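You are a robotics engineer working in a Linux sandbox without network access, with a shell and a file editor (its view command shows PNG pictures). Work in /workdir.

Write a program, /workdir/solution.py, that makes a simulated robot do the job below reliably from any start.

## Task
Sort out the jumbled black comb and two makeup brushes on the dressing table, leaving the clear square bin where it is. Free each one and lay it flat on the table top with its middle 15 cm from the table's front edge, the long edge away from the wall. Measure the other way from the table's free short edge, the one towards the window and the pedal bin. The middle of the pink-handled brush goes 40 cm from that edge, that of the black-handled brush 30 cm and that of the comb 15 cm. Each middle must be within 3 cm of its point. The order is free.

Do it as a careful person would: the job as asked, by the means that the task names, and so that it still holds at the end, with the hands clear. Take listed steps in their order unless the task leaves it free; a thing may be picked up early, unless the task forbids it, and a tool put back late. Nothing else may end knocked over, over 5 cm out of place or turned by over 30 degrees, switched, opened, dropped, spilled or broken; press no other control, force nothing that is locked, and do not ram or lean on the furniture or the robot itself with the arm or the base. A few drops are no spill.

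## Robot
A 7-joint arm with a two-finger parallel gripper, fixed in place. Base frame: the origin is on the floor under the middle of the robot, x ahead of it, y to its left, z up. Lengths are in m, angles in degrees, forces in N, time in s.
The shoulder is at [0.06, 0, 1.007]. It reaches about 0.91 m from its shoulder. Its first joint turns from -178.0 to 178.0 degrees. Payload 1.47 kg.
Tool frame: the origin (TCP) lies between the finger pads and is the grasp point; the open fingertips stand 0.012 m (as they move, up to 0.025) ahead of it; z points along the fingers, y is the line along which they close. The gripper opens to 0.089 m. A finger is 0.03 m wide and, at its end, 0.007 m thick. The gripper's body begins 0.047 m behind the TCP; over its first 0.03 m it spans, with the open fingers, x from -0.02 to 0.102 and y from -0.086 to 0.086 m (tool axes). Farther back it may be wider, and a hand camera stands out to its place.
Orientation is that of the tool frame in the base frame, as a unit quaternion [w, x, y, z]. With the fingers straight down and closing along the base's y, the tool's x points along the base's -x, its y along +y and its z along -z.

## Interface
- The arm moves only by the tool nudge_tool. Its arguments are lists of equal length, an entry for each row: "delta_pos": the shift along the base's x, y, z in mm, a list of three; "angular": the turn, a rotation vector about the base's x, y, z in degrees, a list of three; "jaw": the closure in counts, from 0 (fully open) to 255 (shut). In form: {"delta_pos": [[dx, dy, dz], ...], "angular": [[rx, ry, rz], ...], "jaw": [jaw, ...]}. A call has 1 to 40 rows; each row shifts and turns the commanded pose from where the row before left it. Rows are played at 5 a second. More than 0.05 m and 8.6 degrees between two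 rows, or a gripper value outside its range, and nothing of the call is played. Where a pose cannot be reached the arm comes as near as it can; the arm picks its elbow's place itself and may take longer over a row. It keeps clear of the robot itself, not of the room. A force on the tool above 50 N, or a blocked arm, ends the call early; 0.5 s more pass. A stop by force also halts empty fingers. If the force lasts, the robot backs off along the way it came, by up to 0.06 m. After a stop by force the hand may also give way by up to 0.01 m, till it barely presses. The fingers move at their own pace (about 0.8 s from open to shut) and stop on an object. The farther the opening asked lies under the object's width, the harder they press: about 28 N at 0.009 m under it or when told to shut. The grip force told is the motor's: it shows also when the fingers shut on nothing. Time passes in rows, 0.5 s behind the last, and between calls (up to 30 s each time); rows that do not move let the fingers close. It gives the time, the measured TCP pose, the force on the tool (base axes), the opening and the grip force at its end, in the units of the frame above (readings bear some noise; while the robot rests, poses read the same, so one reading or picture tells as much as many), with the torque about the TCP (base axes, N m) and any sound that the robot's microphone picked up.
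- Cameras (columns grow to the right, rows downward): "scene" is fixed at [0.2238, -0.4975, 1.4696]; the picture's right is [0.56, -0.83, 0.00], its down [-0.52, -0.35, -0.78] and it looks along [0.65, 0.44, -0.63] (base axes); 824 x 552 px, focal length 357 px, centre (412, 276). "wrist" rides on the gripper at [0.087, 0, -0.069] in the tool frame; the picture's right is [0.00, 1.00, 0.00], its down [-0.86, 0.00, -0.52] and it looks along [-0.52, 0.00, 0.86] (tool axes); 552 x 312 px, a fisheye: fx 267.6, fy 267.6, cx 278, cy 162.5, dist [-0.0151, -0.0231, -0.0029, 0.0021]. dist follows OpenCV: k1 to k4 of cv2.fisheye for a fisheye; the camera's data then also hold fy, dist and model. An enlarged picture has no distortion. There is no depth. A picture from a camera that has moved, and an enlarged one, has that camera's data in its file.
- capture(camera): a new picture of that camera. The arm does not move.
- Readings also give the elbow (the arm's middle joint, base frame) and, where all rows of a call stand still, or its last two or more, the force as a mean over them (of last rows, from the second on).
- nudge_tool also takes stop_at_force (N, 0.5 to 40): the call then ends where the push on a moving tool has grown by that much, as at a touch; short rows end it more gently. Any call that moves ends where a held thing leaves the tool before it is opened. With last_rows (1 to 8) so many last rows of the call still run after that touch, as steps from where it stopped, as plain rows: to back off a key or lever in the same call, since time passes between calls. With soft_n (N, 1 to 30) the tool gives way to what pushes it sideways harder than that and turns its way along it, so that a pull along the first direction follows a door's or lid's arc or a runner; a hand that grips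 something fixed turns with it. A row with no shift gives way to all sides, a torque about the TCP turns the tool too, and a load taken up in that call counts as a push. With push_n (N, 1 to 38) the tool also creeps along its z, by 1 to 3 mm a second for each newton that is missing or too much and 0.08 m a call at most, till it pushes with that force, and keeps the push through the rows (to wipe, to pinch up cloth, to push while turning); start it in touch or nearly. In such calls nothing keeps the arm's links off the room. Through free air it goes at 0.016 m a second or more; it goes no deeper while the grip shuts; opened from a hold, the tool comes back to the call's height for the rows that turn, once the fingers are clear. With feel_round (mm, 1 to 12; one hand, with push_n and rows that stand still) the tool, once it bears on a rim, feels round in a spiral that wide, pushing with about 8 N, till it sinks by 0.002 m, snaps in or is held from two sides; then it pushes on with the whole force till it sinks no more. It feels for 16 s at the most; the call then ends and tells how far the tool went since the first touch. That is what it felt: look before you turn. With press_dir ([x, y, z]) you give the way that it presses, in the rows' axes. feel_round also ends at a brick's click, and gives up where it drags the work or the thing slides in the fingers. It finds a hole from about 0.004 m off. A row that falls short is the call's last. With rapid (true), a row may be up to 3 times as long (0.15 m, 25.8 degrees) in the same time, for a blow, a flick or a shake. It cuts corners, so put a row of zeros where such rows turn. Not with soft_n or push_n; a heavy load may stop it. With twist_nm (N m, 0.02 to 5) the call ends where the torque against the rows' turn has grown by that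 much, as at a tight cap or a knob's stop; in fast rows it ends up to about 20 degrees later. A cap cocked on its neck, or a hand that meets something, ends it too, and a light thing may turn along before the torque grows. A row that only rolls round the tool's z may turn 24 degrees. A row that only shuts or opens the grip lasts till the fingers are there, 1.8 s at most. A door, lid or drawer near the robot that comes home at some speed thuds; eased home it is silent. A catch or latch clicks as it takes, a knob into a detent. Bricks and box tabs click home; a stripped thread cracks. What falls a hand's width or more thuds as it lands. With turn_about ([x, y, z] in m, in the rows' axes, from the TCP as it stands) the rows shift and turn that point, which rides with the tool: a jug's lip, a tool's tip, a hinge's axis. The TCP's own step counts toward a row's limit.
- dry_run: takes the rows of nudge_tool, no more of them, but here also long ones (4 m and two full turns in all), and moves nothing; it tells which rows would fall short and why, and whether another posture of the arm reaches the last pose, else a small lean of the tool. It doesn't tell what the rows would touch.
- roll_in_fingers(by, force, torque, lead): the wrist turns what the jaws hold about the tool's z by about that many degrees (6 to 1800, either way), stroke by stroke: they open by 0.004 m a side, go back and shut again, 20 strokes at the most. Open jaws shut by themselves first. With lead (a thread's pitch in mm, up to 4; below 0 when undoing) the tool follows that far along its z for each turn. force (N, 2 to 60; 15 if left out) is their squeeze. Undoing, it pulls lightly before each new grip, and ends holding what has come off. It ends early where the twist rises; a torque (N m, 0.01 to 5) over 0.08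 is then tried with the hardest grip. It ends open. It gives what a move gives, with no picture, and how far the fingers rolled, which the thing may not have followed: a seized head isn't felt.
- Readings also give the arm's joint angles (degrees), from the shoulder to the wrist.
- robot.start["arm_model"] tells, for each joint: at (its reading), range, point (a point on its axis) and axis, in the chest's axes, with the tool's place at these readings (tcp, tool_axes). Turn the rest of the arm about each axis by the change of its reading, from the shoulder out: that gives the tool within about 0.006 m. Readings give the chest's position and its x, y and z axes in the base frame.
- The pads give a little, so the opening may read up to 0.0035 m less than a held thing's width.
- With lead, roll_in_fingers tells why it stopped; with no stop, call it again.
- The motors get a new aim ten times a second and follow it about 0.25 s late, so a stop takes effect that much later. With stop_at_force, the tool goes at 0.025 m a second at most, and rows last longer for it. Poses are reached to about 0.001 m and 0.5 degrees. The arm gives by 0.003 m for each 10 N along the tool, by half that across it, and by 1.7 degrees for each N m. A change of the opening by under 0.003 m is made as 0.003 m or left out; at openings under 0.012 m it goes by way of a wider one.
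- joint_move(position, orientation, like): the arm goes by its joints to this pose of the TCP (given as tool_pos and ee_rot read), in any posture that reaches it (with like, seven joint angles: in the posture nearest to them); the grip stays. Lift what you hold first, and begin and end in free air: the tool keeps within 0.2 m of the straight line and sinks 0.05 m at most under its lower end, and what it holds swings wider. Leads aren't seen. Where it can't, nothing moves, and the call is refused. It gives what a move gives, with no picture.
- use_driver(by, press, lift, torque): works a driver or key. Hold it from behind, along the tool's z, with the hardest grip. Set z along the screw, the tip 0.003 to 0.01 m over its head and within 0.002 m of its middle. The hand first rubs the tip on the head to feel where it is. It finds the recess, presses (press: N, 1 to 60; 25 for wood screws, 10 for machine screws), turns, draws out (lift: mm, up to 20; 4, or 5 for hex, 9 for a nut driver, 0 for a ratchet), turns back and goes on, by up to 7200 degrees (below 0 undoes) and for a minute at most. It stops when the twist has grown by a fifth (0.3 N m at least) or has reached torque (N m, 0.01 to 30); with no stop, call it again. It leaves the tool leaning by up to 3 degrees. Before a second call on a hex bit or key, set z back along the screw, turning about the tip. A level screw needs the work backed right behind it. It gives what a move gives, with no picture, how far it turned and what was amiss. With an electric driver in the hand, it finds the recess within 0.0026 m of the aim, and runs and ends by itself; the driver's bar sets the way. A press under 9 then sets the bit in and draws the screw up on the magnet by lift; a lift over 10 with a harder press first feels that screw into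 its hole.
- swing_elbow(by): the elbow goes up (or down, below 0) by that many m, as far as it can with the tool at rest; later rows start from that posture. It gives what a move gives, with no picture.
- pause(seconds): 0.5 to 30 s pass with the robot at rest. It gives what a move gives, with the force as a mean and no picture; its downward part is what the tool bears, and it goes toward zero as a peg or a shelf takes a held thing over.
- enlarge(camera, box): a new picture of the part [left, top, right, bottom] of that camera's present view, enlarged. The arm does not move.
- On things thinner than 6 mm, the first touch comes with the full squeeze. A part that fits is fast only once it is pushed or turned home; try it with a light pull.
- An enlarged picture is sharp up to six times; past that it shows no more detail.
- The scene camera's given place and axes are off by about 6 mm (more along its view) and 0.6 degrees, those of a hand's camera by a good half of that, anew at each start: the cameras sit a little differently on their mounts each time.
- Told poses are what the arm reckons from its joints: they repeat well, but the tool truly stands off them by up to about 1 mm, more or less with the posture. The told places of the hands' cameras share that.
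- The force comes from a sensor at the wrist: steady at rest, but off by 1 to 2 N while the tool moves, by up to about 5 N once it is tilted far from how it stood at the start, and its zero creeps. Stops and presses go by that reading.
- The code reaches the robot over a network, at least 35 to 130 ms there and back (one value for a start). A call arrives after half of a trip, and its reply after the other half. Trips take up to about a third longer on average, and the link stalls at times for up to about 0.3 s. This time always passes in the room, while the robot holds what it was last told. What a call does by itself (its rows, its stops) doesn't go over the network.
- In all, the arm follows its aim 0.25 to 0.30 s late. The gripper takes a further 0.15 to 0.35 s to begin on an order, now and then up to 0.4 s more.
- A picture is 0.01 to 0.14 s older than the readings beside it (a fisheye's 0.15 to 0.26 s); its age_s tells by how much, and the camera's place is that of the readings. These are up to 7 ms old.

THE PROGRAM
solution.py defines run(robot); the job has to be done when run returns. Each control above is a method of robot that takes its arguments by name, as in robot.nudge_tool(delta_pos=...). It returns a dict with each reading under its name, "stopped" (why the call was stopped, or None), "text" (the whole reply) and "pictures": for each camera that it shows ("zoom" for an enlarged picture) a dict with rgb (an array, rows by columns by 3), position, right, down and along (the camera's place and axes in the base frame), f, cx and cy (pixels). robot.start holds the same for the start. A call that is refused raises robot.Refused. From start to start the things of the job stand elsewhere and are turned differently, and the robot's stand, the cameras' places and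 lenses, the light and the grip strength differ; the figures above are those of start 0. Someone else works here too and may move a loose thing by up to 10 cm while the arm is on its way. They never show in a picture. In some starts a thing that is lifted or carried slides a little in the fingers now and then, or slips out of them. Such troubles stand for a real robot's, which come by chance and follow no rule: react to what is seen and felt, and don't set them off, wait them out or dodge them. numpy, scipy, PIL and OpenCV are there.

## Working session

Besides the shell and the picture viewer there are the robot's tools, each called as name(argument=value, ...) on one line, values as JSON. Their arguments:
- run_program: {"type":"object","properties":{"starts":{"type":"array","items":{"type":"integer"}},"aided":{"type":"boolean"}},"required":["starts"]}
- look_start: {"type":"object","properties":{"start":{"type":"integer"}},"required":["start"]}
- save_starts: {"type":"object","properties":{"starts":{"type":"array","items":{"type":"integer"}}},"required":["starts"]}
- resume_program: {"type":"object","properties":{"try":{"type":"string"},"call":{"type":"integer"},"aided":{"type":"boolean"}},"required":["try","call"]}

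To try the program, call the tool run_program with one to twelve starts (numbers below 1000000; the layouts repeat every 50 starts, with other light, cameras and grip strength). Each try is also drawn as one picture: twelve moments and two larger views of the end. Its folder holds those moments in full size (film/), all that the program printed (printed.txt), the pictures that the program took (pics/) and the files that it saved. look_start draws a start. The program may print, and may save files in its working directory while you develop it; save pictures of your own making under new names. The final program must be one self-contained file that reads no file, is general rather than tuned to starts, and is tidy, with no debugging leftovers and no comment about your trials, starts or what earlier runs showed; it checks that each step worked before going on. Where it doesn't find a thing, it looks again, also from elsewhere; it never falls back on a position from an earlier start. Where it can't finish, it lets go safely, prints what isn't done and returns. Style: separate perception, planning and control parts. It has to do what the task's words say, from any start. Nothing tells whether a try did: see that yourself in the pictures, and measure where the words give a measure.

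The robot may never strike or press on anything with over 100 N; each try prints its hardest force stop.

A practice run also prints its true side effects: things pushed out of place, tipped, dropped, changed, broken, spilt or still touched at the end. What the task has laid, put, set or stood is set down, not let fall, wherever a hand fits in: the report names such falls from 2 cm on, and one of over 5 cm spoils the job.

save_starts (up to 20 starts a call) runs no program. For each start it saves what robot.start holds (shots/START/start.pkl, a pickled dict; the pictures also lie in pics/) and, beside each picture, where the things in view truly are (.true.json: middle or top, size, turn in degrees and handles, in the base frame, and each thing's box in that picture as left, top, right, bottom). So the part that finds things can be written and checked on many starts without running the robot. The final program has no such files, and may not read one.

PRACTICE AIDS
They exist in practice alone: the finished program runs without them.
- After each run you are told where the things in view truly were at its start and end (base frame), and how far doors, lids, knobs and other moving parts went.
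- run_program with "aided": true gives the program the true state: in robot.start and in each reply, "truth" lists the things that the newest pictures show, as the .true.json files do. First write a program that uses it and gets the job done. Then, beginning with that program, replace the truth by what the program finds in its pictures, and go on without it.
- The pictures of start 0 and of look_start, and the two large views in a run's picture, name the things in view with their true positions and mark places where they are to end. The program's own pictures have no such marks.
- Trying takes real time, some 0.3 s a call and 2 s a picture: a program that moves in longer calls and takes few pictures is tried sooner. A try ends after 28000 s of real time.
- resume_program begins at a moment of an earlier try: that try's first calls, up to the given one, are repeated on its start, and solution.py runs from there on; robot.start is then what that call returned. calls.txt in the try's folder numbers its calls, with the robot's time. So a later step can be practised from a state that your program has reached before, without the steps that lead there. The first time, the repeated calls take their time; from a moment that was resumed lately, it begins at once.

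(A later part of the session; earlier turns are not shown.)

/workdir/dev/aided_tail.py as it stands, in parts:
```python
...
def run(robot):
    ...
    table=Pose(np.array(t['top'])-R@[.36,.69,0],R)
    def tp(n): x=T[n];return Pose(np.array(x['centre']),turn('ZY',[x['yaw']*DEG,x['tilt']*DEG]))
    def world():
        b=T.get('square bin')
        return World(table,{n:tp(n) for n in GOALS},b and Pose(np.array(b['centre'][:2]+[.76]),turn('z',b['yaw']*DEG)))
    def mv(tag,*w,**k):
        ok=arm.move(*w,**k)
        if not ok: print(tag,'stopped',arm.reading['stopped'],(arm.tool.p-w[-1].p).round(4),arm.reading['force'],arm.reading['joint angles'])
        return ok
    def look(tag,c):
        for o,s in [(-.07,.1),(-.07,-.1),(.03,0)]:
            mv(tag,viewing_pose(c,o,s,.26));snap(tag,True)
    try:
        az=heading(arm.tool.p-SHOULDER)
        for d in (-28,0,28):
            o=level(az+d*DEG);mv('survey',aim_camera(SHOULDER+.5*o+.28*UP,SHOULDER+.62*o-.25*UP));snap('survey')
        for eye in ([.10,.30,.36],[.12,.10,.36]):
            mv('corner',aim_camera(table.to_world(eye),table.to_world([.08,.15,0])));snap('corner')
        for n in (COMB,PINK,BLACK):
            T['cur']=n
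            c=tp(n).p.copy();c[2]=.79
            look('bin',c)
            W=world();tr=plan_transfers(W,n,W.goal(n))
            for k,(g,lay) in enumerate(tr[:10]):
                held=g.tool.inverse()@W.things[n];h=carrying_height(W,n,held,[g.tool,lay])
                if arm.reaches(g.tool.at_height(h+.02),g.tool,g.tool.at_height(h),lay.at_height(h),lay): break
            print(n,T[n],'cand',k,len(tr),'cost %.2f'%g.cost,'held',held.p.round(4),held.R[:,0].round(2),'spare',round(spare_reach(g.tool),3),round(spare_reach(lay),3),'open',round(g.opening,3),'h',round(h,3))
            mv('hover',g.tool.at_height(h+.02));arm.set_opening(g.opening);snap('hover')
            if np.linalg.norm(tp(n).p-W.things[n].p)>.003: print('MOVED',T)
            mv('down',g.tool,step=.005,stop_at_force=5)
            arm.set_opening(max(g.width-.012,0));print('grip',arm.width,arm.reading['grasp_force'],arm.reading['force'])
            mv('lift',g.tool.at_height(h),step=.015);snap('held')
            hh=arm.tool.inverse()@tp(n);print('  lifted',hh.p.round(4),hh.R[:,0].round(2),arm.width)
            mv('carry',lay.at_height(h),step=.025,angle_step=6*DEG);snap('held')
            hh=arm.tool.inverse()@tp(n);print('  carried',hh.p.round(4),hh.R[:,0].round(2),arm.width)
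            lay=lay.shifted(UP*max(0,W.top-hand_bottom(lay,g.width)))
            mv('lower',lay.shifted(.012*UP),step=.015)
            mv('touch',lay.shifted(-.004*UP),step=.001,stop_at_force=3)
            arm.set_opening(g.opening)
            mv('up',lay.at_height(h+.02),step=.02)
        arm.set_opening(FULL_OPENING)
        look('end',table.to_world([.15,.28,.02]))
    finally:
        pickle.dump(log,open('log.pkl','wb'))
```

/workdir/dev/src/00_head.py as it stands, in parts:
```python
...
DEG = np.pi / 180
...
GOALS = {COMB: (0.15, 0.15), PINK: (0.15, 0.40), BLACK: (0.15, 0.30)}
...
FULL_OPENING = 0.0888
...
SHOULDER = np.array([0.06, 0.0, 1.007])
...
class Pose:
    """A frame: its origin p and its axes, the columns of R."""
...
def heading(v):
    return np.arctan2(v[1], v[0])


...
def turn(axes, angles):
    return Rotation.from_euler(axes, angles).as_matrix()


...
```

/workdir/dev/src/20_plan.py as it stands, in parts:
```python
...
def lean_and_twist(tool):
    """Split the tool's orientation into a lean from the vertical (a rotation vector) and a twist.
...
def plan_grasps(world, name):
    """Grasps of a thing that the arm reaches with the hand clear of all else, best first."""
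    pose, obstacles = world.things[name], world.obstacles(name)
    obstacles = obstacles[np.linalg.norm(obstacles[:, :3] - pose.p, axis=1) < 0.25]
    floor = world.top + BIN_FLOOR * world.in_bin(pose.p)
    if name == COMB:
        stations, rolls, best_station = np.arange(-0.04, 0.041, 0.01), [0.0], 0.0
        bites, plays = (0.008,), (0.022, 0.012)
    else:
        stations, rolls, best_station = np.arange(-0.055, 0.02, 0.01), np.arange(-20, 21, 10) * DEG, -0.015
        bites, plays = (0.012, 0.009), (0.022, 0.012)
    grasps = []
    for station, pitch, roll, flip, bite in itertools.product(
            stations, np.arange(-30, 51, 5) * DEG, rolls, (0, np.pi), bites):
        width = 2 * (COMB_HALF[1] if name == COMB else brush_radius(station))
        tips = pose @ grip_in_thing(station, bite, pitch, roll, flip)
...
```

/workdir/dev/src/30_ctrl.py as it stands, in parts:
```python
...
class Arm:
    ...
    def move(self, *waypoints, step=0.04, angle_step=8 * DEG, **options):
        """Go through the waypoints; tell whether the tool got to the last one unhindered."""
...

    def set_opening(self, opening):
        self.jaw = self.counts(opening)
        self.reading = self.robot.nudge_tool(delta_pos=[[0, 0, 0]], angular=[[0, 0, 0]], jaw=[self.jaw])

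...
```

View /workdir/dev/a.png

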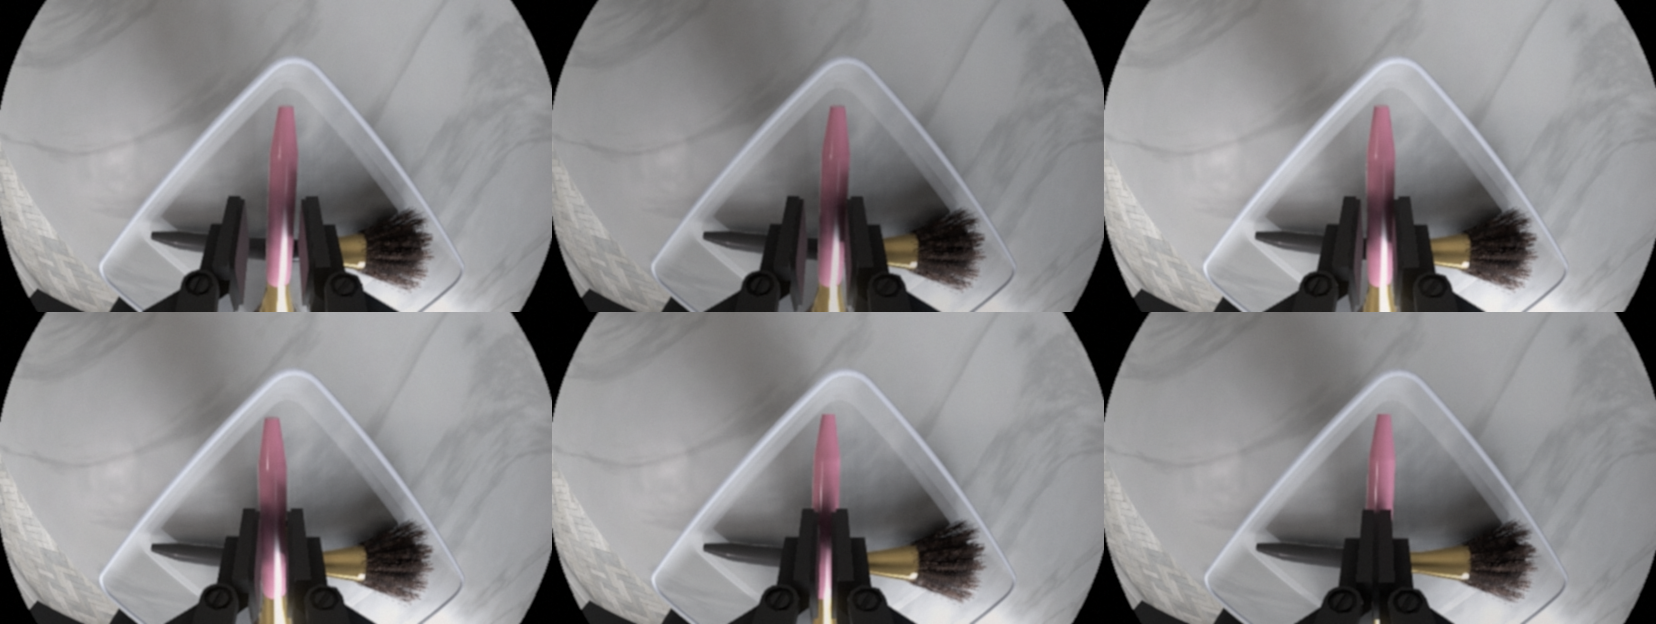

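```bash
cd /workdir; python3 - <<'E'
s=open('dev/src/30_ctrl.py').read()
s=s.replace('''    def set_opening(self''','''    def swing_to(self, pose):
        """Go to a pose in free air by the joints, ending with the elbow up."""
        x, y, z, w = Rotation.from_matrix(pose.R).as_quat().tolist()
        like = [float(heading(pose.p - SHOULDER) / DEG), 20, 0, 100, 0, 30, float(-lean_and_twist(pose)[1] / DEG)]
        try:
            self.reading = self.robot.joint_move(position=pose.p.tolist(), orientation=[w, x, y, z], like=like)
        except self.robot.Refused as e:
            print('REFUSED', e)
            return self.move(pose)
        return not self.reading["stopped"]

    def set_opening(self''')
open('dev/src/30_ctrl.py','w').write(s)
s=open('dev/aided_tail.py').read()
s=s.replace("""    def tp(n): x=T[n];return Pose(np.array(x['centre']),turn('ZY',[x['yaw']*DEG,x['tilt']*DEG]))
""","""    def tp(n):
        x=T[n];t=x['tilt']*DEG;p=np.linspace(0,min(t,np.pi-t,1.2),200);r=np.arccos(np.clip(np.cos(t)/np.cos(p),-1,1));s=np.array(x['size'])
        e=s[0]*np.sin(p)+(s[1]*abs(np.sin(r))+s[2]*abs(np.cos(r)))*np.cos(p)-(x['foot_top_z'][1]-x['foot_top_z'][0])
        return Pose(np.array(x['centre']),turn('ZY',[x['yaw']*DEG,p[np.argmin(abs(e))]]))
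    def sw(tag,p):
        c=arm.reading['clock'];arm.swing_to(p)
        J.append((tag,arm.reading['joint angles'],round(arm.reading['clock']-c,1),arm.reading['stopped']))
    J=[]
""")
s=s.replace("mv(tag,viewing","sw(tag,viewing").replace("mv('survey'","sw('survey'").replace("mv('corner'","sw('corner'")
s=s.replace("if not ok: print(","J.append((tag,arm.reading['joint angles']))\n        if not ok and tag!='touch': print(")
s=s.replace("            look('bin',c)","            arm.set_opening(FULL_OPENING);look('bin',c)")
s=s.replace("print(n,T[n],'cand'","print(n[:5],T[n]['centre'],'cand'")
s=s.replace("        pickle.dump(log","        open('joints.txt','w').write('\\n'.join(map(str,J)))\n        pickle.dump(log")
s=s.replace("print('  lifted',hh.p.round(4),hh.R[:,0].round(2),arm.width)","d1=((hh.p-held.p)*1e3).round()")
s=s.replace("print('  carried',hh.p.round(4),hh.R[:,0].round(2),arm.width)","print('  grip',gw,'lifted',d1,'carried',((hh.p-held.p)*1e3).round(),hh.R[:,0].round(2),arm.width)")
s=s.replace("print('grip',arm.width,arm.reading['grasp_force'],arm.reading['force'])","gw=(arm.width,arm.reading['grasp_force'])")
s=s.replace("print('MOVED',T)","print('MOVED',{k:(v.get('centre'),v['yaw']) for k,v in T.items() if k in GOALS or k=='square bin'})")
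open('dev/aided_tail.py','w').write(s)
E
cat dev/src/00_head.py dev/src/20_plan.py dev/src/30_ctrl.py dev/aided_tail.py > solution.py
```

```text
(no output)
```

run_program(starts=[0,3,6,9,11,12,16,18], aided=true)

```text
start 0: the program ran to its end; ended at 153 s after 107 calls; force stops 0; side effects: none; picture: runs/009_start0/film.png
truly, at the start (base frame, m): comb middle [0.471, 0.598, 0.816], turned 35.0 degrees; dressing table top [0.466, 0.806, 0.76], turned -45.0 degrees; makeup brush middle [0.458, 0.603, 0.792], turned -89.0 degrees; makeup brush middle [0.464, 0.605, 0.779], turned 0.0 degrees
truly, at the end (base frame, m): comb middle [0.699, 0.275, 0.762], turned 45.0 degrees; dressing table top [0.466, 0.806, 0.76], turned -45.0 degrees; makeup brush middle [0.522, 0.453, 0.775], turned -133.0 degrees; makeup brush middle [0.594, 0.38, 0.776], turned 46.0 degrees; square bin middle [0.464, 0.605, 0.787], turned -45.0 degrees; beauty fridge door middle [0.904, 0.553, 0.902], turned to 0.0 degrees (shut 0.0, open 115.0); upper table drawer middle [0.701, 0.326, 0.521], slid to 0.0 (shut 0.0, open 0.46)
truly, parts that move: beauty fridge door turns from 0 (shut) to 115 (open) degrees: 0 at the start, 0 to 0 on the way, 0 at the end; kitchen scale tare button slides from 0 (shut) to 2 (open) mm: -0 at the start, -0 to -0 on the way, -0 at the end; upper table drawer slides from 0 (shut) to 460 (open) mm: 0 at the start, 0 to 0 on the way, 0 at the end
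REFUSED it found no way there; nothing moved
comb [0.471, 0.598, 0.816] cand 0 80 cost 0.33 held [ 0.0098 -0.      0.0201] [ 0.98 -0.    0.17] spare 0.047 0.079 open 0.062 h 0.861
  grip (0.04, 28.0) lifted [ 0. -0. -0.] carried [-1. -0.  7.] [ 0.96 -0.    0.27] 0.04
pink- [0.458, 0.603, 0.792] cand 0 80 cost 0.92 held [-0.0349  0.      0.0112] [-1.    0.   -0.09] spare 0.03 0.064 open 0.036 h 0.884
  grip (0.0136, 25.6) lifted [-0. -1.  0.] carried [ 0. -2.  0.] [-1.    0.04 -0.08] 0.0136
black [0.464, 0.605, 0.779] cand 0 80 cost 0.74 held [0.0048 0.     0.0178] [0.97 0.   0.26] spare 0.034 0.138 open 0.034 h 0.865
  grip (0.014, 27.8) lifted [-1.  1.  1.] carried [-0.  1.  1.] [ 0.95 -0.02  0.31] 0.014

start 3: the program ran to its end; ended at 152 s after 106 calls; force stops 0; side effects: none; picture: runs/009_start3/film.png
truly, at the start (base frame, m): comb middle [0.499, 0.627, 0.816], turned 35.0 degrees; dressing table top [0.431, 0.771, 0.76], turned -45.0 degrees; makeup brush middle [0.486, 0.632, 0.792], turned -89.0 degrees; makeup brush middle [0.492, 0.634, 0.779], turned 0.0 degrees
truly, at the end (base frame, m): comb middle [0.664, 0.24, 0.762], turned 45.0 degrees; dressing table top [0.431, 0.771, 0.76], turned -45.0 degrees; makeup brush middle [0.487, 0.419, 0.775], turned -134.0 degrees; makeup brush middle [0.557, 0.348, 0.776], turned 45.0 degrees; square bin middle [0.492, 0.634, 0.787], turned -45.0 degrees; beauty fridge door middle [0.869, 0.517, 0.902], turned to 0.0 degrees (shut 0.0, open 115.0); upper table drawer middle [0.665, 0.291, 0.521], slid to 0.0 (shut 0.0, open 0.46); beauty fridge switch middle [0.947, 0.518, 1.041], slid to 0.012 (shut 0.0, open 0.012)
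truly, parts that move: beauty fridge door turns from 0 (shut) to 115 (open) degrees: 0 at the start, 0 to 0 on the way, 0 at the end; kitchen scale tare button slides from 0 (shut) to 2 (open) mm: -0 at the start, -0 to -0 on the way, -0 at the end; upper table drawer slides from 0 (shut) to 460 (open) mm: 0 at the start, 0 to 0 on the way, 0 at the end; beauty fridge switch slides from 0 (shut) to 12 (open) mm: 12 at the start, 12 to 12 on the way, 12 at the end
comb [0.499, 0.627, 0.816] cand 0 80 cost 0.77 held [ 0.0097 -0.      0.0222] [ 0.97 -0.    0.26] spare 0.028 0.143 open 0.062 h 0.862
  grip (0.04, 27.4) lifted [-0.  0. -0.] carried [-1. -0.  4.] [ 0.96 -0.01  0.29] 0.04
lower stopped stopped in row 5: the held thing left the tool; the commanded pose is now the measured one [ 0.0002 -0.0002 -0.0004] [0.1, -0.1, 0.1] [19.3, 35.5, 0.7, 100.9, 12.0, 30.4, -35.0]
pink- [0.486, 0.632, 0.792] cand 0 80 cost 1.45 held [-0.0345  0.      0.0093] [-0.98  0.   -0.17] spare 0.03 0.136 open 0.036 h 0.885
  grip (0.0135, 25.2) lifted [ 0. -2. -0.] carried [-1. -2.  1.] [-0.99  0.02 -0.12] 0.0132
black [0.492, 0.634, 0.779] cand 0 80 cost 2.43 held [-0.0048  0.      0.0183] [0.97 0.   0.26] spare 0.026 0.177 open 0.033 h 0.868
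  grip (0.0149, 28.2) lifted [ 1. -0.  0.] carried [ 1. -0. -1.] [0.97 0.   0.26] 0.0149

start 6: the program ran to its end; ended at 150 s after 106 calls; force stops 0; side effects: none; picture: runs/009_start6/film.png
truly, at the start (base frame, m): comb middle [0.511, 0.568, 0.816], turned 35.0 degrees; dressing table top [0.431, 0.7, 0.76], turned -45.0 degrees; makeup brush middle [0.498, 0.573, 0.792], turned -89.0 degrees; makeup brush middle [0.504, 0.575, 0.779], turned 0.0 degrees; square bin middle [0.504, 0.575, 0.787], turned -45.0 degrees; lip balm stick cap middle [0.283, 0.792, 0.816], turned -25.0 degrees
truly, at the end (base frame, m): comb middle [0.665, 0.169, 0.762], turned 45.0 degrees; dressing table top [0.431, 0.7, 0.76], turned -45.0 degrees; makeup brush middle [0.488, 0.347, 0.775], turned -133.0 degrees; makeup brush middle [0.559, 0.275, 0.776], turned 45.0 degrees; square bin middle [0.504, 0.575, 0.787], turned -45.0 degrees; beauty fridge door middle [0.869, 0.446, 0.902], turned to 0.0 degrees (shut 0.0, open 115.0); upper table drawer middle [0.665, 0.22, 0.521], slid to 0.0 (shut 0.0, open 0.46); beauty fridge switch middle [0.947, 0.447, 1.041], slid to 0.012 (shut 0.0, open 0.012)
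truly, parts that move: beauty fridge door turns from 0 (shut) to 115 (open) degrees: 0 at the start, 0 to 0 on the way, 0 at the end; kitchen scale tare button slides from 0 (shut) to 2 (open) mm: -0 at the start, -0 to -0 on the way, -0 at the end; upper table drawer slides from 0 (shut) to 460 (open) mm: 0 at the start, 0 to 0 on the way, 0 at the end; beauty fridge switch slides from 0 (shut) to 12 (open) mm: 12 at the start, 12 to 12 on the way, 12 at the end
comb [0.511, 0.568, 0.816] cand 0 80 cost 0.32 held [ 0.0098 -0.      0.0201] [ 0.98 -0.    0.17] spare 0.048 0.144 open 0.062 h 0.861
  grip (0.04, 28.2) lifted [-0.  0.  1.] carried [ 0. -0.  0.] [ 0.98 -0.    0.18] 0.04
pink- [0.498, 0.573, 0.792] cand 0 80 cost 0.94 held [-0.0349 -0.      0.0112] [-1.    0.   -0.09] spare 0.03 0.161 open 0.036 h 0.884
  grip (0.0135, 27.7) lifted [-0. -2.  1.] carried [ 0. -2.  1.] [-1.    0.03 -0.07] 0.0135
black [0.504, 0.575, 0.779] cand 0 80 cost 0.69 held [0.0148 0.     0.018 ] [0.98 0.   0.17] spare 0.032 0.211 open 0.034 h 0.865
  grip (0.014, 27.6) lifted [0. 1. 0.] carried [-0.  1. -1.] [ 0.98 -0.02  0.17] 0.014

start 9: the program ran to its end; ended at 153 s after 106 calls; force stops 0; side effects: none; picture: runs/009_start9/film.png
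truly, at the start (base frame, m): comb middle [0.35, 0.478, 0.816], turned 35.0 degrees; dressing table top [0.466, 0.806, 0.76], turned -45.0 degrees; makeup brush middle [0.338, 0.483, 0.792], turned -89.0 degrees; makeup brush middle [0.344, 0.485, 0.779], turned 0.0 degrees; square bin middle [0.343, 0.485, 0.787], turned -45.0 degrees
truly, at the end (base frame, m): comb middle [0.7, 0.275, 0.762], turned 45.0 degrees; dressing table top [0.466, 0.806, 0.76], turned -45.0 degrees; makeup brush middle [0.522, 0.453, 0.775], turned -133.0 degrees; makeup brush middle [0.594, 0.381, 0.776], turned 45.0 degrees; square bin middle [0.343, 0.485, 0.787], turned -45.0 degrees; beauty fridge door middle [0.904, 0.553, 0.902], turned to 0.0 degrees (shut 0.0, open 115.0); upper table drawer middle [0.701, 0.326, 0.521], slid to 0.0 (shut 0.0, open 0.46); beauty fridge switch middle [0.983, 0.553, 1.041], slid to 0.012 (shut 0.0, open 0.012)
truly, parts that move: beauty fridge door turns from 0 (shut) to 115 (open) degrees: 0 at the start, 0 to 0 on the way, 0 at the end; upper table drawer slides from 0 (shut) to 460 (open) mm: 0 at the start, 0 to 0 on the way, 0 at the end; beauty fridge switch slides from 0 (shut) to 12 (open) mm: 12 at the start, 12 to 12 on the way, 12 at the end; kitchen scale tare button slides from 0 (shut) to 2 (open) mm: -0 at the start, -0 to -0 on the way, -0 at the end
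comb [0.35, 0.478, 0.816] cand 0 80 cost 0.36 held [0.01  0.    0.018] [ 1.   -0.    0.09] spare 0.19 0.058 open 0.062 h 0.86
  grip (0.04, 28.2) lifted [1. 0. 1.] carried [0. 0. 1.] [1.  0.  0.1] 0.04
pink- [0.338, 0.483, 0.792] cand 0 80 cost 0.62 held [-0.035  0.     0.013] [-1.  0.  0.] spare 0.178 0.041 open 0.036 h 0.883
  grip (0.0137, 27.8) lifted [ 0. -1. -1.] carried [ 0. -2. -1.] [-1.    0.03  0.01] 0.0137
black [0.344, 0.485, 0.779] cand 0 80 cost 0.18 held [0.015  0.     0.0129] [1. 0. 0.] spare 0.168 0.082 open 0.034 h 0.862
  grip (0.0139, 27.8) lifted [0. 0. 1.] carried [-1.  1.  1.] [1. 0. 0.] 0.0139

start 11: the program ran to its end; ended at 149 s after 106 calls; force stops 0; side effects: none; picture: runs/009_start11/film.png
truly, at the start (base frame, m): comb middle [0.589, 0.575, 0.816], turned 35.0 degrees; dressing table top [0.537, 0.736, 0.76], turned -45.0 degrees; makeup brush middle [0.576, 0.58, 0.792], turned -89.0 degrees; makeup brush middle [0.582, 0.582, 0.779], turned 0.0 degrees
truly, at the end (base frame, m): comb middle [0.674, 0.402, 0.762], turned 38.0 degrees; dressing table top [0.537, 0.736, 0.76], turned -45.0 degrees; makeup brush middle [0.591, 0.384, 0.775], turned -134.0 degrees; makeup brush middle [0.662, 0.314, 0.776], turned 45.0 degrees; square bin middle [0.582, 0.582, 0.787], turned -45.0 degrees; beauty fridge door middle [0.975, 0.482, 0.902], turned to 0.0 degrees (shut 0.0, open 115.0); upper table drawer middle [0.771, 0.255, 0.521], slid to 0.0 (shut 0.0, open 0.46)
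truly, parts that move: beauty fridge door turns from 0 (shut) to 115 (open) degrees: 0 at the start, 0 to 0 on the way, 0 at the end; kitchen scale tare button slides from 0 (shut) to 2 (open) mm: -0 at the start, -0 to -0 on the way, -0 at the end; upper table drawer slides from 0 (shut) to 460 (open) mm: 0 at the start, 0 to 0 on the way, 0 at the end
comb [0.589, 0.575, 0.816] cand 0 76 cost 0.91 held [ 0.0061 -0.      0.023 ] [0.94 0.   0.34] spare 0.033 0.065 open 0.062 h 0.863
carry stopped stopped in row 10: the held thing left the tool; the commanded pose is now the measured one [-0.0761  0.1549 -0.    ] [0.7, -1.0, -0.1] [25.9, 41.4, 3.4, 81.9, 3.2, 37.1, -14.7]
  grip (0.04, 28.5) lifted [0. 0. 1.] carried [-18. -46.  80.] [0.94 0.04 0.34] 0.028
pink- [0.576, 0.58, 0.792] cand 0 38 cost 2.32 held [-0.0338  0.      0.0106] [-0.97  0.   -0.26] spare 0.031 0.099 open 0.036 h 0.888
  grip (0.0136, 25.1) lifted [-0. -2. -0.] carried [ 0. -1. -1.] [-0.97  0.03 -0.25] 0.0136
black [0.582, 0.582, 0.779] cand 0 57 cost 3.60 held [-0.0065  0.      0.0184] [0.94 0.   0.34] spare 0.026 0.12 open 0.033 h 0.869
  grip (0.0144, 27.9) lifted [-0. -1.  0.] carried [-0. -0.  0.] [ 0.94 -0.    0.35] 0.0144

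start 12: the program ran to its end; ended at 150 s after 107 calls; force stops 0; side effects: none; picture: runs/009_start12/film.png
truly, at the start (base frame, m): comb middle [0.452, 0.579, 0.816], turned 35.0 degrees; dressing table top [0.431, 0.771, 0.76], turned -45.0 degrees; makeup brush middle [0.439, 0.584, 0.792], turned -89.0 degrees; makeup brush middle [0.445, 0.586, 0.779], turned 0.0 degrees
truly, at the end (base frame, m): comb middle [0.664, 0.24, 0.762], turned 45.0 degrees; dressing table top [0.431, 0.771, 0.76], turned -45.0 degrees; makeup brush middle [0.487, 0.418, 0.775], turned -133.0 degrees; makeup brush middle [0.559, 0.347, 0.776], turned 46.0 degrees; square bin middle [0.445, 0.586, 0.787], turned -45.0 degrees; beauty fridge door middle [0.869, 0.517, 0.902], turned to 0.0 degrees (shut 0.0, open 115.0); upper table drawer middle [0.665, 0.291, 0.521], slid to 0.0 (shut 0.0, open 0.46)
truly, parts that move: beauty fridge door turns from 0 (shut) to 115 (open) degrees: 0 at the start, 0 to 0 on the way, 0 at the end; kitchen scale tare button slides from 0 (shut) to 2 (open) mm: -0 at the start, -0 to -0 on the way, -0 at the end; upper table drawer slides from 0 (shut) to 460 (open) mm: 0 at the start, 0 to 0 on the way, 0 at the end
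REFUSED it found no way there; nothing moved
comb [0.452, 0.579, 0.816] cand 0 80 cost 0.40 held [ 0.01  -0.     0.018] [ 1.   -0.    0.09] spare 0.052 0.103 open 0.062 h 0.86
  grip (0.04, 28.2) lifted [-1. -0.  0.] carried [-1. -0.  5.] [ 0.99 -0.    0.12] 0.04
pink- [0.439, 0.584, 0.792] cand 0 80 cost 0.63 held [-0.035  0.     0.013] [-1.  0.  0.] spare 0.039 0.091 open 0.036 h 0.883
  grip (0.0136, 26.2) lifted [-1. -2.  1.] carried [ 0. -3.  1.] [-1.    0.03  0.01] 0.0136
black [0.445, 0.586, 0.779] cand 0 80 cost 0.27 held [0.015  0.     0.0129] [1. 0. 0.] spare 0.03 0.131 open 0.034 h 0.862
  grip (0.014, 27.8) lifted [ 0. -0. -0.] carried [ 0. -0. -0.] [ 1. -0. -0.] 0.014

start 16: the program ran to its end; ended at 161 s after 106 calls; force stops 0; side effects: none; picture: runs/009_start16/film.png
truly, at the start (base frame, m): comb middle [0.416, 0.544, 0.816], turned 35.0 degrees; dressing table top [0.431, 0.771, 0.76], turned -45.0 degrees; makeup brush middle [0.404, 0.549, 0.792], turned -89.0 degrees; makeup brush middle [0.409, 0.551, 0.779], turned 0.0 degrees; square bin middle [0.409, 0.551, 0.787], turned -45.0 degrees
truly, at the end (base frame, m): comb middle [0.664, 0.241, 0.762], turned 45.0 degrees; dressing table top [0.431, 0.771, 0.76], turned -45.0 degrees; makeup brush middle [0.486, 0.418, 0.775], turned -133.0 degrees; makeup brush middle [0.559, 0.347, 0.776], turned 45.0 degrees; square bin middle [0.409, 0.551, 0.787], turned -45.0 degrees; beauty fridge door middle [0.869, 0.517, 0.902], turned to 0.0 degrees (shut 0.0, open 115.0)
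truly, parts that move: beauty fridge door turns from 0 (shut) to 115 (open) degrees: 0 at the start, 0 to 0 on the way, 0 at the end; kitchen scale tare button slides from 0 (shut) to 2 (open) mm: -0 at the start, -0 to -0 on the way, -0 at the end; beauty fridge switch slides from 0 (shut) to 12 (open) mm: 12 at the start, 12 to 12 on the way, 12 at the end
comb [0.416, 0.544, 0.816] cand 0 80 cost 0.35 held [ 0.01  -0.     0.018] [ 1.   -0.    0.09] spare 0.1 0.103 open 0.062 h 0.86
  grip (0.04, 27.3) lifted [ 0. -0. -0.] carried [ 1. -0. -1.] [ 1.   -0.    0.09] 0.04
pink- [0.404, 0.549, 0.792] cand 0 80 cost 0.55 held [-0.0349  0.      0.0173] [-1.    0.    0.09] spare 0.068 0.067 open 0.036 h 0.885
  grip (0.0136, 26.3) lifted [-1. -3.  1.] carried [-1. -2.  0.] [-1.    0.03  0.09] 0.0136
black [0.409, 0.551, 0.779] cand 0 80 cost 0.17 held [0.015  0.     0.0129] [1. 0. 0.] spare 0.079 0.131 open 0.034 h 0.862
  grip (0.0139, 28.2) lifted [ 1.  0. -0.] carried [ 1.  1. -0.] [ 1.   -0.01  0.  ] 0.0139

start 18: the program ran to its end; ended at 163 s after 107 calls; force stops 0; side effects: none; picture: runs/009_start18/film.png
truly, at the start (base frame, m): comb middle [0.205, 0.615, 0.816], turned 35.0 degrees; dressing table top [0.396, 0.735, 0.76], turned -45.0 degrees; makeup brush middle [0.192, 0.62, 0.792], turned -89.0 degrees; makeup brush middle [0.198, 0.622, 0.779], turned 0.0 degrees
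truly, at the end (base frame, m): comb middle [0.403, 0.423, 0.762], turned 39.0 degrees; dressing table top [0.396, 0.735, 0.76], turned -45.0 degrees; makeup brush middle [0.451, 0.382, 0.775], turned -133.0 degrees; makeup brush middle [0.523, 0.311, 0.776], turned 45.0 degrees; beauty fridge door middle [0.834, 0.481, 0.902], turned to 0.0 degrees (shut 0.0, open 115.0); upper table drawer middle [0.63, 0.255, 0.521], slid to 0.0 (shut 0.0, open 0.46); beauty fridge switch middle [0.912, 0.482, 1.041], slid to 0.012 (shut 0.0, open 0.012)
truly, parts that move: beauty fridge door turns from 0 (shut) to 115 (open) degrees: 0 at the start, 0 to 0 on the way, 0 at the end; upper table drawer slides from 0 (shut) to 460 (open) mm: 0 at the start, 0 to 0 on the way, 0 at the end; kitchen scale tare button slides from 0 (shut) to 2 (open) mm: -0 at the start, -0 to -0 on the way, -0 at the end; beauty fridge switch slides from 0 (shut) to 12 (open) mm: 12 at the start, 12 to 12 on the way, 12 at the end
comb [0.205, 0.615, 0.816] cand 0 80 cost 0.46 held [ 0.01  -0.     0.018] [ 1.   -0.    0.09] spare 0.112 0.148 open 0.062 h 0.86
carry stopped stopped in row 14: the held thing left the tool; the commanded pose is now the measured one [-0.1888  0.1811  0.001 ] [0.1, -0.1, -0.1] [55.1, 15.6, -10.1, 117.3, 3.6, 42.3, 2.5]
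  grip (0.0401, 21.9) lifted [-0.  0. -1.] carried [-11. -53.  82.] [1.   0.03 0.09] 0.0279
pink- [0.192, 0.62, 0.792] cand 0 80 cost 0.51 held [-0.0349  0.      0.0173] [-1.    0.    0.09] spare 0.081 0.117 open 0.036 h 0.885
  grip (0.0136, 20.8) lifted [-0. -2.  1.] carried [-0. -2.  0.] [-0.99  0.03  0.1 ] 0.0136
black [0.198, 0.622, 0.779] cand 0 80 cost 0.31 held [0.015  0.     0.0129] [1. 0. 0.] spare 0.089 0.18 open 0.034 h 0.862
  grip (0.0139, 22.0) lifted [-1.  1.  0.] carried [-0. -0.  0.] [ 1.   -0.02  0.  ] 0.0139
REFUSED it found no way there; nothing moved
```

```bash
cd /workdir; sed -i 's/bites, plays = (0.008,), /bites, plays = (0.016, 0.012), /' dev/src/20_plan.py; sed -i "s/^            print(n\[:5\]/            if n==COMB: print(n[:5]/" dev/aided_tail.py; cat dev/src/00_head.py dev/src/20_plan.py dev/src/30_ctrl.py dev/aided_tail.py > solution.py; head -9 runs/009_start0/joints.txt; tail -5 runs/009_start18/joints.txt
```

```text
('survey', [-20.5, -28.2, -0.8, 129.1, -0.2, 35.0, 0.0], 3.5, None)
('survey', [6.6, -28.1, 0.1, 128.9, -0.2, 35.3, 0.0], 1.7, None)
('survey', [35.2, -28.0, -0.4, 128.8, -0.5, 35.5, 0.5], 1.5, None)
('corner', [39.1, 0.1, -0.7, 120.5, -50.7, 37.0, 45.7], 1.8, None)
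('corner', [6.3, 14.9, 12.6, 97.0, 2.9, 46.4, -3.7], 1.9, None)
('bin', [106.8, 23.9, -50.2, 116.4, -48.4, 6.0, 48.8], 2.8, None)
('bin', [-12.6, 35.7, 62.2, 120.2, -20.2, 0.6, 5.8], 3.0, None)
('bin', [54.9, 30.5, 0.7, 87.0, -0.6, 38.0, 0.7], 2.2, None)
('hover', [59.3, 47.2, -4.3, 64.8, -0.6, 58.5, 21.8])
('touch', [45.2, 28.5, -12.5, 110.5, 8.9, 42.1, -17.4])
('up', [45.7, 19.4, -13.4, 106.9, 5.4, 54.6, -15.2])
('end', [50.7, -9.8, -8.9, 144.5, -91.5, 22.8, 82.3], 2.1, None)
('end', [93.8, -29.9, -67.8, 150.8, 44.9, -3.8, -51.3], 3.6, None)
('end', [39.0, 1.5, -7.2, 129.2, 0.4, 24.8, -0.3], 2.2, None)
```

run_program(starts=[3,11,18,5,7], aided=true)

```text
start 3: the program ran to its end; ended at 147 s after 106 calls; force stops 0; side effects: none; picture: runs/010_start3/film.png
truly, at the start (base frame, m): comb middle [0.499, 0.627, 0.816], turned 35.0 degrees; dressing table top [0.431, 0.771, 0.76], turned -45.0 degrees; makeup brush middle [0.486, 0.632, 0.792], turned -89.0 degrees; makeup brush middle [0.492, 0.634, 0.779], turned 0.0 degrees
truly, at the end (base frame, m): comb middle [0.664, 0.24, 0.762], turned 45.0 degrees; dressing table top [0.431, 0.771, 0.76], turned -45.0 degrees; makeup brush middle [0.484, 0.419, 0.775], turned -134.0 degrees; makeup brush middle [0.513, 0.324, 0.774], turned 46.0 degrees; square bin middle [0.492, 0.634, 0.787], turned -45.0 degrees; beauty fridge door middle [0.869, 0.517, 0.902], turned to 0.0 degrees (shut 0.0, open 115.0); upper table drawer middle [0.665, 0.291, 0.521], slid to 0.0 (shut 0.0, open 0.46)
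truly, parts that move: beauty fridge door turns from 0 (shut) to 115 (open) degrees: 0 at the start, 0 to 0 on the way, 0 at the end; kitchen scale tare button slides from 0 (shut) to 2 (open) mm: -0 at the start, -0 to -0 on the way, -0 at the end; upper table drawer slides from 0 (shut) to 460 (open) mm: 0 at the start, 0 to 0 on the way, 0 at the end; beauty fridge switch slides from 0 (shut) to 12 (open) mm: 12 at the start, 12 to 12 on the way, 12 at the end
comb [0.499, 0.627, 0.816] cand 0 80 cost 1.41 held [0.0097 0.     0.0181] [ 0.97 -0.    0.26] spare 0.028 0.142 open 0.062 h 0.862
  grip (0.04, 28.3) lifted [ 1.  0. -1.] carried [ 0.  0. -0.] [ 0.95 -0.    0.3 ] 0.04
  grip (0.0135, 25.6) lifted [-1. -1. -1.] carried [-1. -1.  0.] [-0.99  0.03 -0.17] 0.0135
carry stopped stopped in row 12: the held thing left the tool; the commanded pose is now the measured one [ 0.0006 -0.0005  0.0003] [0.1, 0.0, 0.1] [35.5, 22.8, -1.3, 108.7, 5.3, 33.5, -14.6]
  grip (0.014, 27.9) lifted [ 0. -0. -0.] carried [-67.  -7.  58.] [ 0.96 -0.    0.26] 0.0

start 11: the program ran to its end; ended at 149 s after 106 calls; force stops 0; side effects: none; picture: runs/010_start11/film.png
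truly, at the start (base frame, m): comb middle [0.589, 0.575, 0.816], turned 35.0 degrees; dressing table top [0.537, 0.736, 0.76], turned -45.0 degrees; makeup brush middle [0.576, 0.58, 0.792], turned -89.0 degrees; makeup brush middle [0.582, 0.582, 0.779], turned 0.0 degrees
truly, at the end (base frame, m): comb middle [0.771, 0.205, 0.762], turned 45.0 degrees; dressing table top [0.537, 0.736, 0.76], turned -45.0 degrees; makeup brush middle [0.592, 0.384, 0.775], turned -134.0 degrees; makeup brush middle [0.612, 0.283, 0.776], turned 56.0 degrees; square bin middle [0.582, 0.582, 0.787], turned -45.0 degrees; beauty fridge door middle [0.975, 0.482, 0.902], turned to 0.0 degrees (shut 0.0, open 115.0); upper table drawer middle [0.771, 0.255, 0.521], slid to 0.0 (shut 0.0, open 0.46)
truly, parts that move: beauty fridge door turns from 0 (shut) to 115 (open) degrees: 0 at the start, 0 to 0 on the way, 0 at the end; kitchen scale tare button slides from 0 (shut) to 2 (open) mm: -0 at the start, -0 to -0 on the way, -0 at the end; upper table drawer slides from 0 (shut) to 460 (open) mm: 0 at the start, 0 to 0 on the way, 0 at the end
comb [0.589, 0.575, 0.816] cand 0 80 cost 1.36 held [0.0094 0.     0.0157] [0.94 0.   0.34] spare 0.034 0.066 open 0.062 h 0.863
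  grip (0.04, 27.7) lifted [-0. -0. -0.] carried [-1. -1.  3.] [ 0.94 -0.    0.35] 0.04
  grip (0.0136, 24.7) lifted [-0. -1. -0.] carried [-0. -2. -1.] [-0.97  0.02 -0.25] 0.0136
carry stopped stopped in row 12: the held thing left the tool; the commanded pose is now the measured one [ 0.0006 -0.0007  0.0002] [0.2, -0.8, -0.3] [19.8, 34.1, 7.3, 93.0, 4.8, 34.0, -23.1]
  grip (0.0144, 27.7) lifted [-0. -0. -0.] carried [-79.  -7.  49.] [ 0.94 -0.06  0.35] 0.0

start 18: the program ran to its end; ended at 163 s after 107 calls; force stops 0; side effects: none; picture: runs/010_start18/film.png
truly, at the start (base frame, m): comb middle [0.205, 0.615, 0.816], turned 35.0 degrees; dressing table top [0.396, 0.735, 0.76], turned -45.0 degrees; makeup brush middle [0.192, 0.62, 0.792], turned -89.0 degrees; makeup brush middle [0.198, 0.622, 0.779], turned 0.0 degrees
truly, at the end (base frame, m): comb middle [0.629, 0.205, 0.762], turned 44.0 degrees; dressing table top [0.396, 0.735, 0.76], turned -45.0 degrees; makeup brush middle [0.452, 0.382, 0.775], turned -133.0 degrees; makeup brush middle [0.523, 0.311, 0.776], turned 45.0 degrees; beauty fridge door middle [0.834, 0.481, 0.902], turned to 0.0 degrees (shut 0.0, open 115.0); upper table drawer middle [0.63, 0.255, 0.521], slid to 0.0 (shut 0.0, open 0.46); beauty fridge switch middle [0.912, 0.482, 1.041], slid to 0.012 (shut 0.0, open 0.012)
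truly, parts that move: beauty fridge door turns from 0 (shut) to 115 (open) degrees: 0 at the start, 0 to 0 on the way, 0 at the end; upper table drawer slides from 0 (shut) to 460 (open) mm: 0 at the start, 0 to 0 on the way, 0 at the end; beauty fridge switch slides from 0 (shut) to 12 (open) mm: 12 at the start, 12 to 12 on the way, 12 at the end; kitchen scale tare button slides from 0 (shut) to 2 (open) mm: -0 at the start, -0 to -0 on the way, -0 at the end
comb [0.205, 0.615, 0.816] cand 0 80 cost 1.35 held [0.0199 0.     0.0149] [ 1.   -0.    0.09] spare 0.119 0.157 open 0.062 h 0.86
  grip (0.0394, 22.1) lifted [ 0. -0. -1.] carried [ 0. -0.  2.] [0.99 0.   0.12] 0.0394
  grip (0.0136, 21.9) lifted [-1. -3.  0.] carried [-0. -2.  1.] [-1.    0.04  0.09] 0.0136
  grip (0.0139, 22.0) lifted [-1.  0.  0.] carried [-0. -0. -0.] [ 1. -0. -0.] 0.0139
REFUSED it found no way there; nothing moved

start 5: the program ran to its end; ended at 160 s after 106 calls; force stops 0; side effects: none; picture: runs/010_start5/film.png
truly, at the start (base frame, m): comb middle [0.441, 0.498, 0.816], turned 35.0 degrees; dressing table top [0.431, 0.7, 0.76], turned -45.0 degrees; makeup brush middle [0.428, 0.503, 0.792], turned -89.0 degrees; makeup brush middle [0.434, 0.505, 0.779], turned 0.0 degrees; square bin middle [0.434, 0.505, 0.787], turned -45.0 degrees
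truly, at the end (base frame, m): comb middle [0.664, 0.171, 0.762], turned 45.0 degrees; dressing table top [0.431, 0.7, 0.76], turned -45.0 degrees; makeup brush middle [0.487, 0.347, 0.775], turned -133.0 degrees; makeup brush middle [0.559, 0.275, 0.776], turned 45.0 degrees; square bin middle [0.434, 0.505, 0.787], turned -45.0 degrees; beauty fridge door middle [0.869, 0.446, 0.902], turned to 0.0 degrees (shut 0.0, open 115.0)
truly, parts that move: beauty fridge door turns from 0 (shut) to 115 (open) degrees: 0 at the start, 0 to 0 on the way, 0 at the end; kitchen scale tare button slides from 0 (shut) to 2 (open) mm: -0 at the start, -0 to -0 on the way, -0 at the end
comb [0.441, 0.498, 0.816] cand 0 80 cost 1.28 held [0.0199 0.     0.0149] [ 1.   -0.    0.09] spare 0.134 0.133 open 0.062 h 0.86
  grip (0.0395, 27.8) lifted [ 0. -0.  0.] carried [ 0. -0.  0.] [ 1.   -0.    0.08] 0.0395
  grip (0.0135, 27.2) lifted [ 1. -2. -0.] carried [ 1. -2. -0.] [-0.99  0.04  0.11] 0.0135
  grip (0.014, 27.3) lifted [ 0.  1. -2.] carried [ 0.  1. -2.] [ 1.   -0.    0.01] 0.014

start 7: the program ran to its end; ended at 171 s after 106 calls; force stops 0; side effects: none; picture: runs/010_start7/film.png
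truly, at the start (base frame, m): comb middle [0.44, 0.497, 0.816], turned 35.0 degrees; dressing table top [0.466, 0.736, 0.76], turned -45.0 degrees; makeup brush middle [0.428, 0.502, 0.792], turned -89.0 degrees; makeup brush middle [0.433, 0.504, 0.779], turned 0.0 degrees; square bin middle [0.433, 0.504, 0.787], turned -45.0 degrees
truly, at the end (base frame, m): comb middle [0.7, 0.205, 0.762], turned 45.0 degrees; dressing table top [0.466, 0.736, 0.76], turned -45.0 degrees; makeup brush middle [0.522, 0.384, 0.775], turned -133.0 degrees; makeup brush middle [0.595, 0.313, 0.776], turned 46.0 degrees; square bin middle [0.433, 0.504, 0.787], turned -45.0 degrees; beauty fridge door middle [0.904, 0.482, 0.902], turned to 0.0 degrees (shut 0.0, open 115.0); upper table drawer middle [0.701, 0.255, 0.521], slid to 0.0 (shut 0.0, open 0.46)
truly, parts that move: beauty fridge door turns from 0 (shut) to 115 (open) degrees: 0 at the start, 0 to 0 on the way, 0 at the end; kitchen scale tare button slides from 0 (shut) to 2 (open) mm: -0 at the start, -0 to -0 on the way, -0 at the end; upper table drawer slides from 0 (shut) to 460 (open) mm: 0 at the start, 0 to 0 on the way, 0 at the end
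comb [0.44, 0.497, 0.816] cand 0 80 cost 1.29 held [0.0199 0.     0.0114] [ 1.   -0.   -0.09] spare 0.091 0.049 open 0.062 h 0.86
  grip (0.04, 27.9) lifted [1. 0. 1.] carried [-0.  1.  1.] [ 1.    0.   -0.08] 0.0396
  grip (0.0136, 28.5) lifted [ 0. -2. -0.] carried [ 0. -3.  0.] [-0.99  0.04  0.09] 0.0136
  grip (0.0141, 27.5) lifted [ 0.  0. -1.] carried [2. 1. 0.] [ 1.   -0.01  0.04] 0.0141
```

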